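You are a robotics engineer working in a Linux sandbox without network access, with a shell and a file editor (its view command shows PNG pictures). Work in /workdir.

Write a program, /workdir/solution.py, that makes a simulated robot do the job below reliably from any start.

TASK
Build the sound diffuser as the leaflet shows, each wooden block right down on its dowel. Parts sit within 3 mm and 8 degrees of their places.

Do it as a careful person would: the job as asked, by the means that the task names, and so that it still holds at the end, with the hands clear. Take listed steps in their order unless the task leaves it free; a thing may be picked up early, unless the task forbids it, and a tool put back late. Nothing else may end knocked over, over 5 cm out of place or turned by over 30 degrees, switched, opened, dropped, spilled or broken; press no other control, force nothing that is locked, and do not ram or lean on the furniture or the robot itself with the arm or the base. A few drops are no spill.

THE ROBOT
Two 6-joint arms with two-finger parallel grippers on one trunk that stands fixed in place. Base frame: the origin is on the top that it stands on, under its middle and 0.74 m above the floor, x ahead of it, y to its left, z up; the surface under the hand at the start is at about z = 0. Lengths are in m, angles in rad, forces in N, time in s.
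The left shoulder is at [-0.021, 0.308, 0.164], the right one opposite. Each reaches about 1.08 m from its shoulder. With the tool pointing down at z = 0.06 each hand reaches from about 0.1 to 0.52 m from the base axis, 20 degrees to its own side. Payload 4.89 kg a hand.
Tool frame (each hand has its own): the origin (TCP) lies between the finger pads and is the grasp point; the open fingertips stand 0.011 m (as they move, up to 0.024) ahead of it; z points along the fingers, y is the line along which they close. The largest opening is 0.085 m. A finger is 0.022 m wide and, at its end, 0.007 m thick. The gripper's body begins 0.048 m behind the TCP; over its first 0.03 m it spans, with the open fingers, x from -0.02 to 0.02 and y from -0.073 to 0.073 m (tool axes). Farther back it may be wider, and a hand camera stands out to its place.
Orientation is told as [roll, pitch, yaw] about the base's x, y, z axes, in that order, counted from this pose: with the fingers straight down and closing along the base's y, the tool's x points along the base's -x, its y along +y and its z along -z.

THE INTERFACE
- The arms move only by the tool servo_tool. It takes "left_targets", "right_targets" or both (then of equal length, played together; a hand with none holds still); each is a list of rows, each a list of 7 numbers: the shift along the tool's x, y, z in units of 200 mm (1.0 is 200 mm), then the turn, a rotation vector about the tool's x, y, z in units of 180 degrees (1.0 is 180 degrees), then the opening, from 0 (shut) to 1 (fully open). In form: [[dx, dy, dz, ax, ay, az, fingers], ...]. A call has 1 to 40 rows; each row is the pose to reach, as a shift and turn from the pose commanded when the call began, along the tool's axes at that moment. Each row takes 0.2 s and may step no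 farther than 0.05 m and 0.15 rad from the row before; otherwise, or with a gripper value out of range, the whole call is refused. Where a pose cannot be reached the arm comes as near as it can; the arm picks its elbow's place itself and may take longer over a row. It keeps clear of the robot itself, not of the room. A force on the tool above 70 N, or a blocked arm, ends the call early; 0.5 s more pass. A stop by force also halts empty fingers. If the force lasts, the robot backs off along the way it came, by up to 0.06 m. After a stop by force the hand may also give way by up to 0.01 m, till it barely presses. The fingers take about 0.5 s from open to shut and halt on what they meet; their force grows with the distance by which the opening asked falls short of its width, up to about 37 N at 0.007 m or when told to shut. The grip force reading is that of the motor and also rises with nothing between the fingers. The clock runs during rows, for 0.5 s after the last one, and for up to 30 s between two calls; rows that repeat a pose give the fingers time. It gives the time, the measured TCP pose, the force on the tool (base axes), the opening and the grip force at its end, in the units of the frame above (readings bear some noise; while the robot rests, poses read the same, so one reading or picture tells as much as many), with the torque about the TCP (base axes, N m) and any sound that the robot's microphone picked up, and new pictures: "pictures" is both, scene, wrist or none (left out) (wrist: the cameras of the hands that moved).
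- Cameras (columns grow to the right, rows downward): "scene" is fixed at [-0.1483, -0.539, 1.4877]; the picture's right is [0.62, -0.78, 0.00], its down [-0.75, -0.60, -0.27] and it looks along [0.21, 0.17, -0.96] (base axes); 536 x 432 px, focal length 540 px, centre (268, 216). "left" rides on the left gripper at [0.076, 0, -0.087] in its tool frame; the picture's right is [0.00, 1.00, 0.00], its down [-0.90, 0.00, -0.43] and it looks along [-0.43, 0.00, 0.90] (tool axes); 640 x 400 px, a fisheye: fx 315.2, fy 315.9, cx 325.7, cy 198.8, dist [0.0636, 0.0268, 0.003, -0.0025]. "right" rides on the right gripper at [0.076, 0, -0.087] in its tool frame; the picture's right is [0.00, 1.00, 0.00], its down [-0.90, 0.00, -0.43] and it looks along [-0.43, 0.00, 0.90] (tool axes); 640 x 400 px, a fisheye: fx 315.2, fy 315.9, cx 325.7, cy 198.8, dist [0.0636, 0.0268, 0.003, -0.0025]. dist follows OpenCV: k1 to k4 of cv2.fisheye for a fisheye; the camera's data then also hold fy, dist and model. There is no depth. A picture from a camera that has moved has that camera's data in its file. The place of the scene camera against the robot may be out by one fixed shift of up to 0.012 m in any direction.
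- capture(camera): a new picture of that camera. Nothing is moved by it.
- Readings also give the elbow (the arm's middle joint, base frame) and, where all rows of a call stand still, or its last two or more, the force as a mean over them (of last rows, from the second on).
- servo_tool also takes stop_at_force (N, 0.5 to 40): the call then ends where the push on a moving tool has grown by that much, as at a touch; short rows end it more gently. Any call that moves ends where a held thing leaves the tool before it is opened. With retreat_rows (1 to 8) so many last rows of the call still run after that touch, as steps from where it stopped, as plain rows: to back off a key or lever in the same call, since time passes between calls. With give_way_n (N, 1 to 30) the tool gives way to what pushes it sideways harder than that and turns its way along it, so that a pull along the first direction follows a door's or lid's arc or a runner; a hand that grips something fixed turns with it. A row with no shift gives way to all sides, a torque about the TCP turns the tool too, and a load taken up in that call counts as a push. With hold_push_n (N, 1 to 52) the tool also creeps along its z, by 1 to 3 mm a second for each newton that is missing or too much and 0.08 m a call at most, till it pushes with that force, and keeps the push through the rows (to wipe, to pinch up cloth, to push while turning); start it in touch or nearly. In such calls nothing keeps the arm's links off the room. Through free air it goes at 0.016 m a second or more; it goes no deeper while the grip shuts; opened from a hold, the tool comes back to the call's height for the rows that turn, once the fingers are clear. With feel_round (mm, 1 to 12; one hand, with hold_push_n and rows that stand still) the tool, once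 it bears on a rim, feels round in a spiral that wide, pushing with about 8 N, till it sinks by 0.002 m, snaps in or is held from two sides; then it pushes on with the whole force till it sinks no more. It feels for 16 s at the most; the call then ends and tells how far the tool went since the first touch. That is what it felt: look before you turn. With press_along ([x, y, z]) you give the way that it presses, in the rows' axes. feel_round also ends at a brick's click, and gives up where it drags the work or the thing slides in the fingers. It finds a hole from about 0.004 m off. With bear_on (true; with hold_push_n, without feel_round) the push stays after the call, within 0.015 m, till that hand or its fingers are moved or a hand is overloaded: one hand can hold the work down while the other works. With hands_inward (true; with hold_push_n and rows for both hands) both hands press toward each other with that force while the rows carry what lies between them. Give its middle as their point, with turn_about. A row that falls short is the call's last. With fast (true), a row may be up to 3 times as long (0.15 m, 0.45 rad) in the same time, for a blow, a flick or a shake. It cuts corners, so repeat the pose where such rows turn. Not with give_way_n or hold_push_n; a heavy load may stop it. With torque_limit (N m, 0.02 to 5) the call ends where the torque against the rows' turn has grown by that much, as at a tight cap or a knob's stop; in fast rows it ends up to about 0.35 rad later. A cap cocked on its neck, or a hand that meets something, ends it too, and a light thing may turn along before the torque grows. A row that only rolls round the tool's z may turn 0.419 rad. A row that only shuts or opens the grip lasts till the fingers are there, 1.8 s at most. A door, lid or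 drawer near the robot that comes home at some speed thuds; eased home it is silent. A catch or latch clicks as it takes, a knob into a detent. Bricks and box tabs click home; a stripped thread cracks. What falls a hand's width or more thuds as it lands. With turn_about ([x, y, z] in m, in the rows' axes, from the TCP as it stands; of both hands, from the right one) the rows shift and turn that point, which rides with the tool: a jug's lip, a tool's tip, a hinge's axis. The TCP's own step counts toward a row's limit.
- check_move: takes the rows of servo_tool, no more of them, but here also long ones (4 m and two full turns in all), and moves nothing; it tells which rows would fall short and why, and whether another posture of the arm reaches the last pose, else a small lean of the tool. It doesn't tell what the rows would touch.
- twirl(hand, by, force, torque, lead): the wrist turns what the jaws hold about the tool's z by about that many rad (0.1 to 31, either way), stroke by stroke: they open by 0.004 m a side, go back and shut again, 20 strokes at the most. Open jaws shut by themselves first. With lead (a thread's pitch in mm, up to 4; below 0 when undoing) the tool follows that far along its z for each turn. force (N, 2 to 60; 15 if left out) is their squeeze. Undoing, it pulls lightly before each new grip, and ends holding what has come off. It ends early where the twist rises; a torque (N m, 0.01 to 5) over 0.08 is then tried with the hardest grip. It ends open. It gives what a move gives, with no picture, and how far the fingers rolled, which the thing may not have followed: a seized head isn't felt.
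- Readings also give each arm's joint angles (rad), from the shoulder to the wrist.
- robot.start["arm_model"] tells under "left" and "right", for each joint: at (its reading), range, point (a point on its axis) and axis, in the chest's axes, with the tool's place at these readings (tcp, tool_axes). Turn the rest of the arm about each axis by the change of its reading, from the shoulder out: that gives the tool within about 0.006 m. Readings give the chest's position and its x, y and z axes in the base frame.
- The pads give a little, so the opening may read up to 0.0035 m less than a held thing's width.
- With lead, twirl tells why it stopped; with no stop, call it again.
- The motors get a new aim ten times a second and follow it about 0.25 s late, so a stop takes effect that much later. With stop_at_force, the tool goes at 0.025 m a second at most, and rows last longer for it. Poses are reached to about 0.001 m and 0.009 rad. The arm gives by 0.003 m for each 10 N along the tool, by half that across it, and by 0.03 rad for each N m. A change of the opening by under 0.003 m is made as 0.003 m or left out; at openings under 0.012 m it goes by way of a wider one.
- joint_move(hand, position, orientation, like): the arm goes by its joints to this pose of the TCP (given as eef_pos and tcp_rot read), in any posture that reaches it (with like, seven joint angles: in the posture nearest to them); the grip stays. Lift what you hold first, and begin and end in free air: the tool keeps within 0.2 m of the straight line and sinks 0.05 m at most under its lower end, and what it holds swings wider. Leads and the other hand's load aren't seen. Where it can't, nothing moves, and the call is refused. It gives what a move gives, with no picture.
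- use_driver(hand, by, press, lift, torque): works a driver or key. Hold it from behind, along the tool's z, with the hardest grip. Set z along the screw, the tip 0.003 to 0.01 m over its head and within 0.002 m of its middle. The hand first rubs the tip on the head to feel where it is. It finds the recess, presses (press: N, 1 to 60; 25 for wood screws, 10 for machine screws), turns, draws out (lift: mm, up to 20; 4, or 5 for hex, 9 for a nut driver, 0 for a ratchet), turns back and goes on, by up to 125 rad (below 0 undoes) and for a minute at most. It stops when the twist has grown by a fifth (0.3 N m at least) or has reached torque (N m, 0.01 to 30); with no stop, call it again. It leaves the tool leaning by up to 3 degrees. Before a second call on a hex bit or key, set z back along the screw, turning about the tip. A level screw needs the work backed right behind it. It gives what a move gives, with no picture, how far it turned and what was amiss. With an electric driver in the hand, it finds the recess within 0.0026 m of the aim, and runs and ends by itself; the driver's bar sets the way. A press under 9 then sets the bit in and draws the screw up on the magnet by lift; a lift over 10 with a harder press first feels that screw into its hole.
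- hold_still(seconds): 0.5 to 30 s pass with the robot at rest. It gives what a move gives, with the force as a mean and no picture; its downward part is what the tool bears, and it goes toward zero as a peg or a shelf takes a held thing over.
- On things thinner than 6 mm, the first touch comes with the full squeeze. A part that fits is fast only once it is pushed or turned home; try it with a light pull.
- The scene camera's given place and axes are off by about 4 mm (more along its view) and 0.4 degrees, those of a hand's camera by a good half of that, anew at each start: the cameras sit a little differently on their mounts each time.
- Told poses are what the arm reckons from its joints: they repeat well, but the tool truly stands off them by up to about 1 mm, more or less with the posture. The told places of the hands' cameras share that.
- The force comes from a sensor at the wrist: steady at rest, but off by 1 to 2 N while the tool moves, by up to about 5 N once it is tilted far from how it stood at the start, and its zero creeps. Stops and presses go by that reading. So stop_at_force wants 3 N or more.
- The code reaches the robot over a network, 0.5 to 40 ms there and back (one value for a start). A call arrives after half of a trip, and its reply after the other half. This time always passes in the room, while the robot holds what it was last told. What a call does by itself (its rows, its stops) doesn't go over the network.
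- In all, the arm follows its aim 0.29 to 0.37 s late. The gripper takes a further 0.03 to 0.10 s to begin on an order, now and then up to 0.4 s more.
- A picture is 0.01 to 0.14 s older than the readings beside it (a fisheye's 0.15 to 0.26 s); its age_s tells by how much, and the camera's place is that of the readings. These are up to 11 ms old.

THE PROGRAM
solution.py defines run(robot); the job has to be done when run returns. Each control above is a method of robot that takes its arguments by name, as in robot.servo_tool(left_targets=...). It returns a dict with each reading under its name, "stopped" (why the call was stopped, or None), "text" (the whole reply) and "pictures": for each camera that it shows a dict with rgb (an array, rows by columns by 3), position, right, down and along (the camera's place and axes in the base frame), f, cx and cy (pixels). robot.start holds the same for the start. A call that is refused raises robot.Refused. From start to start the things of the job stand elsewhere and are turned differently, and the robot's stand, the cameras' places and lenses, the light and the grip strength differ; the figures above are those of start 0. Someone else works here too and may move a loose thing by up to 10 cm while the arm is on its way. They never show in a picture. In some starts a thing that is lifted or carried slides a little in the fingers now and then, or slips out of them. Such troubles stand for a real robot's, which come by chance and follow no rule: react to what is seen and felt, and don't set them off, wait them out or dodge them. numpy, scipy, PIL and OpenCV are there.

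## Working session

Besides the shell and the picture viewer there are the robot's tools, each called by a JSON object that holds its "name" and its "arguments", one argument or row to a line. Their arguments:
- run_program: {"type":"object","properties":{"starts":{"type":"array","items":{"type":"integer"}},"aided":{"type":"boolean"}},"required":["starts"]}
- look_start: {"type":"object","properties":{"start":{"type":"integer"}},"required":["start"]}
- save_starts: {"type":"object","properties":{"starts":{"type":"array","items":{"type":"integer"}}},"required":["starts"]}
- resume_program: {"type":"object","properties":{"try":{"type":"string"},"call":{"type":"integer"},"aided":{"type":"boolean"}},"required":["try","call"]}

Start 0 reads:
clock: 0.0
left_eef_pos: [0.5518, -0.102, 0.2618]
left_tcp_rot: [0.0, 0.0, 0.0]
left_contact_force: [0.0, 0.0, 0.0]
left_moment: [0.0, 0.0, 0.0]
left_grip_width: 0.0852
left_gripper_force: 0.1
left_joint angles: [0.627, 0.525, 0.0, 1.115, 1.642, 1.571, 0.627]
left_elbow: [0.2289, 0.2888, 0.5319]
right_eef_pos: [0.2069, -0.9189, 0.3082]
right_tcp_rot: [0.0, 0.0, 0.0]
right_contact_force: [0.0, 0.0, 0.0]
right_moment: [0.0, 0.0, 0.0]
right_grip_width: 0.0852
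right_gripper_force: 0.1
right_joint angles: [-1.545, 0.03, 0.0, 1.641, 1.67, 1.571, -1.545]
right_elbow: [0.0669, -0.4321, 0.589]
chest position: [-0.0, 0.0, 0.1641]
chest axes: [[1.0, -0.0002, 0.0], [0.0002, 1.0, 0.0], [0.0, 0.0, 1.0]]
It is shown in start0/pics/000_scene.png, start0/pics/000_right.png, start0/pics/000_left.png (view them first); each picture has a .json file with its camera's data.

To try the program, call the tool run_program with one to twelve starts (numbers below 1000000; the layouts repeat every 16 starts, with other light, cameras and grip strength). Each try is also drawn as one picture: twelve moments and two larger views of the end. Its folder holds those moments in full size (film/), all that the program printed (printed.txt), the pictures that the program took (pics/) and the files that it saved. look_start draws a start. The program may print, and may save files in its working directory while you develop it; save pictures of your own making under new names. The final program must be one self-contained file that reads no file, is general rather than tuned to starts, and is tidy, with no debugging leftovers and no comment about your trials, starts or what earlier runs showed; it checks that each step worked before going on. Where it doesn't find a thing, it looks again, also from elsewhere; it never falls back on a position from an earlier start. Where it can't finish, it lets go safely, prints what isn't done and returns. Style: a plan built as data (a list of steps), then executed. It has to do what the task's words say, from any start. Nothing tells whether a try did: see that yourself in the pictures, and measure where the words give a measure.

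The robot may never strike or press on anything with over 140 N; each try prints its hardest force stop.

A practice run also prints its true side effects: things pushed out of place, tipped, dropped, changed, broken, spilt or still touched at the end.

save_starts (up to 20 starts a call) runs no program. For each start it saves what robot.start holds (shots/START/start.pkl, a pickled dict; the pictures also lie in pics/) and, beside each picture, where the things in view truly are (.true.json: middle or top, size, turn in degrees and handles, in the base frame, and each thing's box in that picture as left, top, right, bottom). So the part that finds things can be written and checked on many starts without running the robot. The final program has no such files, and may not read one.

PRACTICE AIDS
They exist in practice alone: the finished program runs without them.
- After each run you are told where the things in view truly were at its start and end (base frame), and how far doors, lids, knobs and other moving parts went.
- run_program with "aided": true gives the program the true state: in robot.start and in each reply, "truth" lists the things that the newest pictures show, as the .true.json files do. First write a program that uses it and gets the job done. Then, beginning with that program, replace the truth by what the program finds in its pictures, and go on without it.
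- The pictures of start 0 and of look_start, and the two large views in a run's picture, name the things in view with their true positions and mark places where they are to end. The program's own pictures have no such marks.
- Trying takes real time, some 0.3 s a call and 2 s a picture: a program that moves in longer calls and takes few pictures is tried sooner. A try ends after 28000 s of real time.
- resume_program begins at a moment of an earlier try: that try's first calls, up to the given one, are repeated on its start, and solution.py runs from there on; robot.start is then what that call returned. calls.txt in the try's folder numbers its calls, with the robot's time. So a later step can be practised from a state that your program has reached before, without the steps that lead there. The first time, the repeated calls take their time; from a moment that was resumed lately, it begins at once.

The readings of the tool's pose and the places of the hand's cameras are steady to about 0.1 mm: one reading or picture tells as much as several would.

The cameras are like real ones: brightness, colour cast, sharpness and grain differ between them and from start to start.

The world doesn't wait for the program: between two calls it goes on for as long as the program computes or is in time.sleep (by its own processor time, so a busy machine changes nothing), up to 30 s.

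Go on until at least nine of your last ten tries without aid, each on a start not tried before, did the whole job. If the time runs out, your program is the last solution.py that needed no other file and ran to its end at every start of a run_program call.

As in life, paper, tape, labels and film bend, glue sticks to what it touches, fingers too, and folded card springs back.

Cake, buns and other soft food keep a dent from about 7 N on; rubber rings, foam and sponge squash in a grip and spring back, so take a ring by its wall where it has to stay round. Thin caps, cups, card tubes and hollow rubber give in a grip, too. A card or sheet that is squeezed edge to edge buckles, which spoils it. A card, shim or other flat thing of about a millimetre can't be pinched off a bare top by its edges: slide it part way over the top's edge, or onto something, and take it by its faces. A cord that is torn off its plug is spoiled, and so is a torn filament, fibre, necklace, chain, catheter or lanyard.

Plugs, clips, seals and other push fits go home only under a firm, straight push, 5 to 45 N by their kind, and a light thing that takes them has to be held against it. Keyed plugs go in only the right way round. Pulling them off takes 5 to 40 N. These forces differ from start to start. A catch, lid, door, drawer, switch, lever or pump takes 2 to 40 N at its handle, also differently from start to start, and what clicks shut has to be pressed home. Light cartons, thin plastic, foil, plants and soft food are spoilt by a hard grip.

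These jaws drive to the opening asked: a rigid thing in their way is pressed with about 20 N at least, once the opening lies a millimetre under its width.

```bash
cd /workdir; ls -laR . | head -50; cat start0/pics/*.json; nproc; python3 -c "import cv2, scipy, numpy; print(cv2.__version__, scipy.__version__, numpy.__version__)"
```

```text
.:
total 16
drwxr-xr-x  4 agent agent 4096 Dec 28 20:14 .
drwxr-xr-x 22 root  root  4096 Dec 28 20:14 ..
drwxr-xr-x  2 agent agent 4096 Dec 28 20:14 pics
drwxr-xr-x  3 agent agent 4096 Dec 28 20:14 start0

./pics:
total 8
drwxr-xr-x 2 agent agent 4096 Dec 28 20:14 .
drwxr-xr-x 4 agent agent 4096 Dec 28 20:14 ..

./start0:
total 12
drwxr-xr-x 3 agent agent 4096 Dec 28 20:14 .
drwxr-xr-x 4 agent agent 4096 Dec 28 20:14 ..
drwxr-xr-x 2 agent agent 4096 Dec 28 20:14 pics

./start0/pics:
total 1148
drwxr-xr-x 2 agent agent   4096 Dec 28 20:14 .
drwxr-xr-x 3 agent agent   4096 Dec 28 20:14 ..
-rw-r--r-- 1 agent agent    272 Jan  1  1970 000_left.json
-rw-r--r-- 1 agent agent 374863 Jan  1  1970 000_left.png
-rw-r--r-- 1 agent agent    271 Jan  1  1970 000_right.json
-rw-r--r-- 1 agent agent 334051 Jan  1  1970 000_right.png
-rw-r--r-- 1 agent agent    199 Jan  1  1970 000_scene.json
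-rw-r--r-- 1 agent agent 441693 Jan  1  1970 000_scene.png
{"position": [0.4764, -0.1021, 0.3482], "right": [0.0018, 1.0, 0.0008], "down": [0.9023, -0.0019, 0.4311], "along": [0.4311, -0.0001, -0.9023], "f": 315.2, "cx": 325.7, "cy": 198.8, "fy": 315.9, "dist": [0.0636, 0.0268, 0.003, -0.0025], "model": "fisheye", "age_s": 0.246}{"position": [0.1311, -0.9194, 0.3948], "right": [0.0014, 1.0, 0.0009], "down": [0.9022, -0.0017, 0.4312], "along": [0.4312, 0.0001, -0.9022], "f": 315.2, "cx": 325.7, "cy": 198.8, "fy": 315.9, "dist": [0.0636, 0.0268, 0.003, -0.0025], "model": "fisheye", "age_s": 0.228}{"position": [-0.1483, -0.539, 1.4877], "right": [0.6213, -0.7836, 0.0], "down": [-0.7535, -0.5975, -0.2742], "along": [0.2149, 0.1704, -0.9617], "f": 540.3, "cx": 268.0, "cy": 216.0, "age_s": 0.085}2
4.12.0 1.16.1 2.3.5
```

View /workdir/start0/pics/000_scene.png

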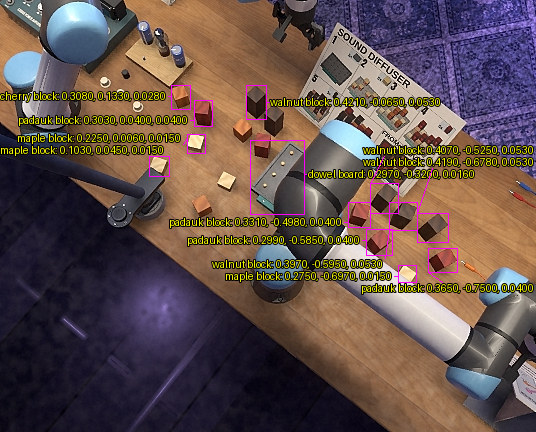

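View /workdir/start0/pics/000_left.png

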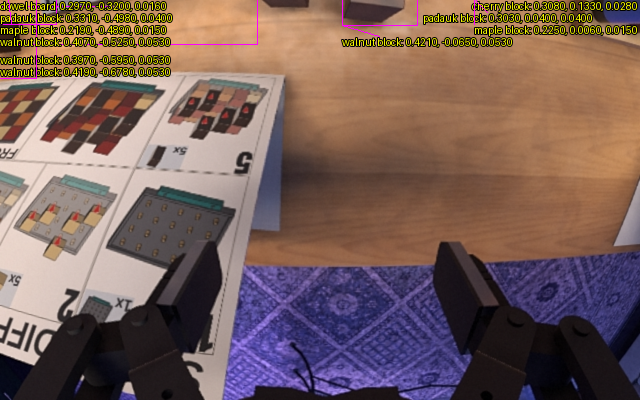

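View /workdir/start0/pics/000_right.png

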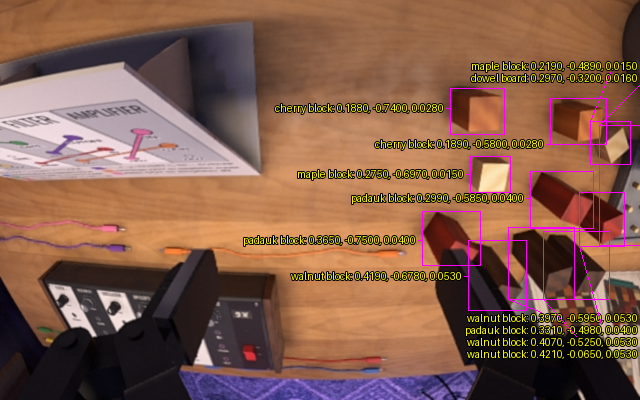

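{"name": "save_starts", "arguments": {
  "starts": [0,1,2,3,4,5,6,7,8,9,10,11,12,13,14,15]
}}

```text
shots/0: start.pkl, pics/000_scene.true.json, pics/000_right.true.json, pics/000_left.true.json
shots/1: start.pkl, pics/000_scene.true.json, pics/000_right.true.json, pics/000_left.true.json
shots/2: start.pkl, pics/000_scene.true.json, pics/000_right.true.json, pics/000_left.true.json
shots/3: start.pkl, pics/000_scene.true.json, pics/000_right.true.json, pics/000_left.true.json
shots/4: start.pkl, pics/000_scene.true.json, pics/000_right.true.json, pics/000_left.true.json
shots/5: start.pkl, pics/000_scene.true.json, pics/000_right.true.json, pics/000_left.true.json
shots/6: start.pkl, pics/000_scene.true.json, pics/000_right.true.json, pics/000_left.true.json
shots/7: start.pkl, pics/000_scene.true.json, pics/000_right.true.json, pics/000_left.true.json
shots/8: start.pkl, pics/000_scene.true.json, pics/000_right.true.json, pics/000_left.true.json
shots/9: start.pkl, pics/000_scene.true.json, pics/000_right.true.json, pics/000_left.true.json
shots/10: start.pkl, pics/000_scene.true.json, pics/000_right.true.json, pics/000_left.true.json
shots/11: start.pkl, pics/000_scene.true.json, pics/000_right.true.json, pics/000_left.true.json
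shots/12: start.pkl, pics/000_scene.true.json, pics/000_right.true.json, pics/000_left.true.json
shots/13: start.pkl, pics/000_scene.true.json, pics/000_right.true.json, pics/000_left.true.json
shots/14: start.pkl, pics/000_scene.true.json, pics/000_right.true.json, pics/000_left.true.json
shots/15: start.pkl, pics/000_scene.true.json, pics/000_right.true.json, pics/000_left.true.json
```

```bash
cd /workdir; ls shots/0 shots/0/pics; cat shots/0/pics/000_scene.true.json; python3 -c "
import pickle
d=pickle.load(open('shots/0/start.pkl','rb'))
for k,v in d.items():
    if k=='pictures':
        for c,p in v.items(): print(c,{a:(b if a!='rgb' else b.shape) for a,b in p.items()})
    else: print(k,':',v)
"
```

```text
shots/0:
pics
start.pkl

shots/0/pics:
000_left.json
000_left.png
000_left.true.json
000_right.json
000_right.png
000_right.true.json
000_scene.json
000_scene.png
000_scene.true.json
{"time_s": 0.0, "things": [{"name": "dowel board", "centre": [0.297, -0.32, 0.016], "size": [0.227, 0.201, 0.032], "yaw": -90.0, "tilt": 0, "foot_top_z": [0.0, 0.032], "box": [250, 140, 304, 214]}, {"name": "padauk block", "centre": [0.365, -0.75, 0.04], "size": [0.04, 0.04, 0.08], "yaw": -115.0, "tilt": 0, "foot_top_z": [0.0, 0.08], "box": [428, 248, 457, 272]}, {"name": "maple block", "centre": [0.275, -0.697, 0.015], "size": [0.04, 0.04, 0.03], "yaw": 2.0, "tilt": 0, "foot_top_z": [0.0, 0.03], "box": [398, 265, 416, 282]}, {"name": "walnut block", "centre": [0.419, -0.678, 0.053], "size": [0.04, 0.04, 0.105], "yaw": -107.0, "tilt": 0, "foot_top_z": [0.0, 0.105], "box": [417, 213, 448, 242]}, {"name": "cherry block", "centre": [0.188, -0.74, 0.028], "size": [0.04, 0.04, 0.055], "yaw": 96.0, "tilt": 0, "foot_top_z": [0.0, 0.055]}, {"name": "padauk block", "centre": [0.299, -0.585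, 0.04], "size": [0.04, 0.04, 0.08], "yaw": -106.0, "tilt": 0, "foot_top_z": [0.0, 0.08], "box": [366, 229, 392, 255]}, {"name": "cherry block", "centre": [0.189, -0.58, 0.028], "size": [0.04, 0.04, 0.055], "yaw": -79.0, "tilt": 0, "foot_top_z": [0.0, 0.055]}, {"name": "walnut block", "centre": [0.397, -0.595, 0.053], "size": [0.04, 0.04, 0.105], "yaw": -77.0, "tilt": 0, "foot_top_z": [0.0, 0.105], "box": [389, 202, 417, 230]}, {"name": "cherry block", "centre": [0.308, 0.133, 0.028], "size": [0.04, 0.04, 0.055], "yaw": 60.0, "tilt": 0, "foot_top_z": [0.0, 0.055], "box": [171, 85, 190, 109]}, {"name": "padauk block", "centre": [0.331, -0.498, 0.04], "size": [0.04, 0.04, 0.08], "yaw": -69.0, "tilt": 0, "foot_top_z": [0.0, 0.08], "box": [348, 202, 370, 227]}, {"name": "maple block", "centre": [0.219, -0.489, 0.015], "size": [0.04, 0.04, 0.03], "yaw": 132.0, "tilt": 0, "foot_top_z": [0.0, 0.03]}, {"name": "walnut block", "centre": [0.407, -0.525, 0.053], "size": [0.04, 0.04, 0.105], "yaw": -95.0, "tilt": 0, "foot_top_z": [0.0, 0.105], "box": [370, 183, 398, 213]}, {"name": "maple block", "centre": [0.103, 0.045, 0.015], "size": [0.04, 0.04, 0.03], "yaw": 19.0, "tilt": 0, "foot_top_z": [0.0, 0.03], "box": [149, 156, 169, 176]}, {"name": "padauk block", "centre": [0.303, 0.04, 0.04], "size": [0.04, 0.04, 0.08], "yaw": 31.0, "tilt": 0, "foot_top_z": [0.0, 0.08], "box": [194, 100, 212, 126]}, {"name": "maple block", "centre": [0.225, 0.006, 0.015], "size": [0.04, 0.04, 0.03], "yaw": -66.0, "tilt": 0, "foot_top_z": [0.0, 0.03], "box": [187, 134, 205, 153]}, {"name": "walnut block", "centre": [0.421, -0.065, 0.053], "size": [0.04, 0.04, 0.105], "yaw": -95.0, "tilt": 0, "foot_top_z": [0.0, 0.105], "box": [246, 85, 266, 119]}]}stopped : None
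text : clock: 0.0
left_eef_pos: [0.5518, -0.102, 0.2618]
left_tcp_rot: [0.0, 0.0, 0.0]
left_contact_force: [0.0, 0.0, 0.0]
left_moment: [0.0, 0.0, 0.0]
left_grip_width: 0.0852
left_gripper_force: 0.1
left_joint angles: [0.627, 0.525, 0.0, 1.115, 1.642, 1.571, 0.627]
left_elbow: [0.2289, 0.2888, 0.5319]
right_eef_pos: [0.2069, -0.9189, 0.3082]
right_tcp_rot: [0.0, 0.0, 0.0]
right_contact_force: [0.0, 0.0, 0.0]
right_moment: [0.0, 0.0, 0.0]
right_grip_width: 0.0852
right_gripper_force: 0.1
right_joint angles: [-1.545, 0.03, 0.0, 1.641, 1.67, 1.571, -1.545]
right_elbow: [0.0669, -0.4321, 0.589]
chest position: [-0.0, 0.0, 0.1641]
chest axes: [[1.0, -0.0002, 0.0], [0.0002, 1.0, 0.0], [0.0, 0.0, 1.0]]
clock : 0.0
left_eef_pos : [0.5518, -0.102, 0.2618]
left_tcp_rot : [0.0, 0.0, 0.0]
left_contact_force : [0.0, 0.0, 0.0]
left_moment : [0.0, 0.0, 0.0]
left_grip_width : 0.0852
left_gripper_force : 0.1
left_joint angles : [0.627, 0.525, 0.0, 1.115, 1.642, 1.571, 0.627]
left_elbow : [0.2289, 0.2888, 0.5319]
right_eef_pos : [0.2069, -0.9189, 0.3082]
right_tcp_rot : [0.0, 0.0, 0.0]
right_contact_force : [0.0, 0.0, 0.0]
right_moment : [0.0, 0.0, 0.0]
right_grip_width : 0.0852
right_gripper_force : 0.1
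right_joint angles : [-1.545, 0.03, 0.0, 1.641, 1.67, 1.571, -1.545]
right_elbow : [0.0669, -0.4321, 0.589]
chest position : [-0.0, 0.0, 0.1641]
chest axes : [[1.0, -0.0002, 0.0], [0.0002, 1.0, 0.0], [0.0, 0.0, 1.0]]
scene {'position': array([-0.1483, -0.539 ,  1.4877]), 'right': array([ 0.6213, -0.7836,  0.    ]), 'down': array([-0.7535, -0.5975, -0.2742]), 'along': array([ 0.2149,  0.1704, -0.9617]), 'f': 540.3, 'cx': 268.0, 'cy': 216.0, 'age_s': 0.085, 'rgb': (432, 536, 3)}
right {'position': array([ 0.1311, -0.9194,  0.3948]), 'right': array([1.4e-03, 1.0e+00, 9.0e-04]), 'down': array([ 0.9022, -0.0017,  0.4312]), 'along': array([ 4.312e-01,  1.000e-04, -9.022e-01]), 'f': 315.2, 'cx': 325.7, 'cy': 198.8, 'fy': 315.9, 'dist': array([ 0.0636,  0.0268,  0.003 , -0.0025]), 'model': 'fisheye', 'age_s': 0.228, 'rgb': (400, 640, 3)}
left {'position': array([ 0.4764, -0.1021,  0.3482]), 'right': array([1.8e-03, 1.0e+00, 8.0e-04]), 'down': array([ 0.9023, -0.0019,  0.4311]), 'along': array([ 4.311e-01, -1.000e-04, -9.023e-01]), 'f': 315.2, 'cx': 325.7, 'cy': 198.8, 'fy': 315.9, 'dist': array([ 0.0636,  0.0268,  0.003 , -0.0025]), 'model': 'fisheye', 'age_s': 0.246, 'rgb': (400, 640, 3)}
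arm_model : {'left': {'at': [0.62692, 0.52569, 0.0, 1.11596, 1.64201, 1.57062, 0.62692], 'range': [[-2.96706, 2.96706], [-1.65806, 1.95477], [0.0, 0.0], [0.03491, 2.86234], [-1.15192, 4.76475], [-2.96706, 2.96706], [-3.05433, 3.05433]], 'point': [[0.06, 0.42, 0.0], [-0.021, 0.3082, 0.0], [-0.021, 0.3082, 0.0], [0.2286, 0.2892, 0.3676], [0.5453, 0.0598, 0.3399], [0.4708, -0.043, 0.3399], [0.5518, -0.1017, 0.2399]], 'axis': [[0.0, 0.0, -1.0], [0.5867, 0.8098, 0.0], [0.0, 0.0, 0.0], [0.5867, 0.8098, 0.0], [-0.5867, -0.8098, 0.0], [0.8098, -0.5867, 0.0003], [-0.0002, 0.0002, 1.0]], 'slides': [False, False, False, False, False, False, False], 'tcp': [0.5518, -0.1018, 0.0979], 'tool_axes': [[-1.0, 0.0, -0.0002], [0.0, 1.0, -0.0002], [0.0002, -0.0002, -1.0]]}, 'right': {'at': [-1.54462, 0.0295, 0.0, 1.64009, 1.66941, 1.57062, -1.54462], 'range': [[-2.96706, 2.96706], [-1.65806, 1.95477], [0.0, 0.0], [0.03491, 2.86234], [-1.15192, 4.76475], [-2.96706, 2.96706], [-3.05433, 3.05433]], 'point': [[0.06, -0.42, 0.0], [0.198, -0.4164, 0.0], [0.198, -0.4164, 0.0], [0.0673, -0.4323, 0.4249], [0.0775, -0.8223, 0.3862], [0.2045, -0.819, 0.3862], [0.2071, -0.9189, 0.2862]], 'axis': [[0.0, 0.0, 1.0], [0.9997, 0.0261, 0.0], [0.0, 0.0, 0.0], [0.9997, 0.0261, 0.0], [-0.9997, -0.0261, 0.0], [-0.0261, 0.9997, 0.0001], [0.0002, 0.0001, -1.0]], 'slides': [False, False, False, False, False, False, False], 'tcp': [0.2071, -0.9189, 0.1442], 'tool_axes': [[-1.0, 0.0001, -0.0002], [0.0001, 1.0, 0.0001], [0.0002, 0.0001, -1.0]]}}
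```

```bash
cd /workdir; mkdir -p v; python3 -c "
from PIL import Image
for n in range(4):
    W=Image.new('RGB',(536*2*2,432*2*2))
    for i in range(4):
        W.paste(Image.open(f'shots/{n*4+i}/pics/000_scene.png').resize((1072,864),Image.LANCZOS),((i%2)*1072,(i//2)*864))
    W.save(f'v/scenes{n}.png')
"
```

```text
(no output)
```

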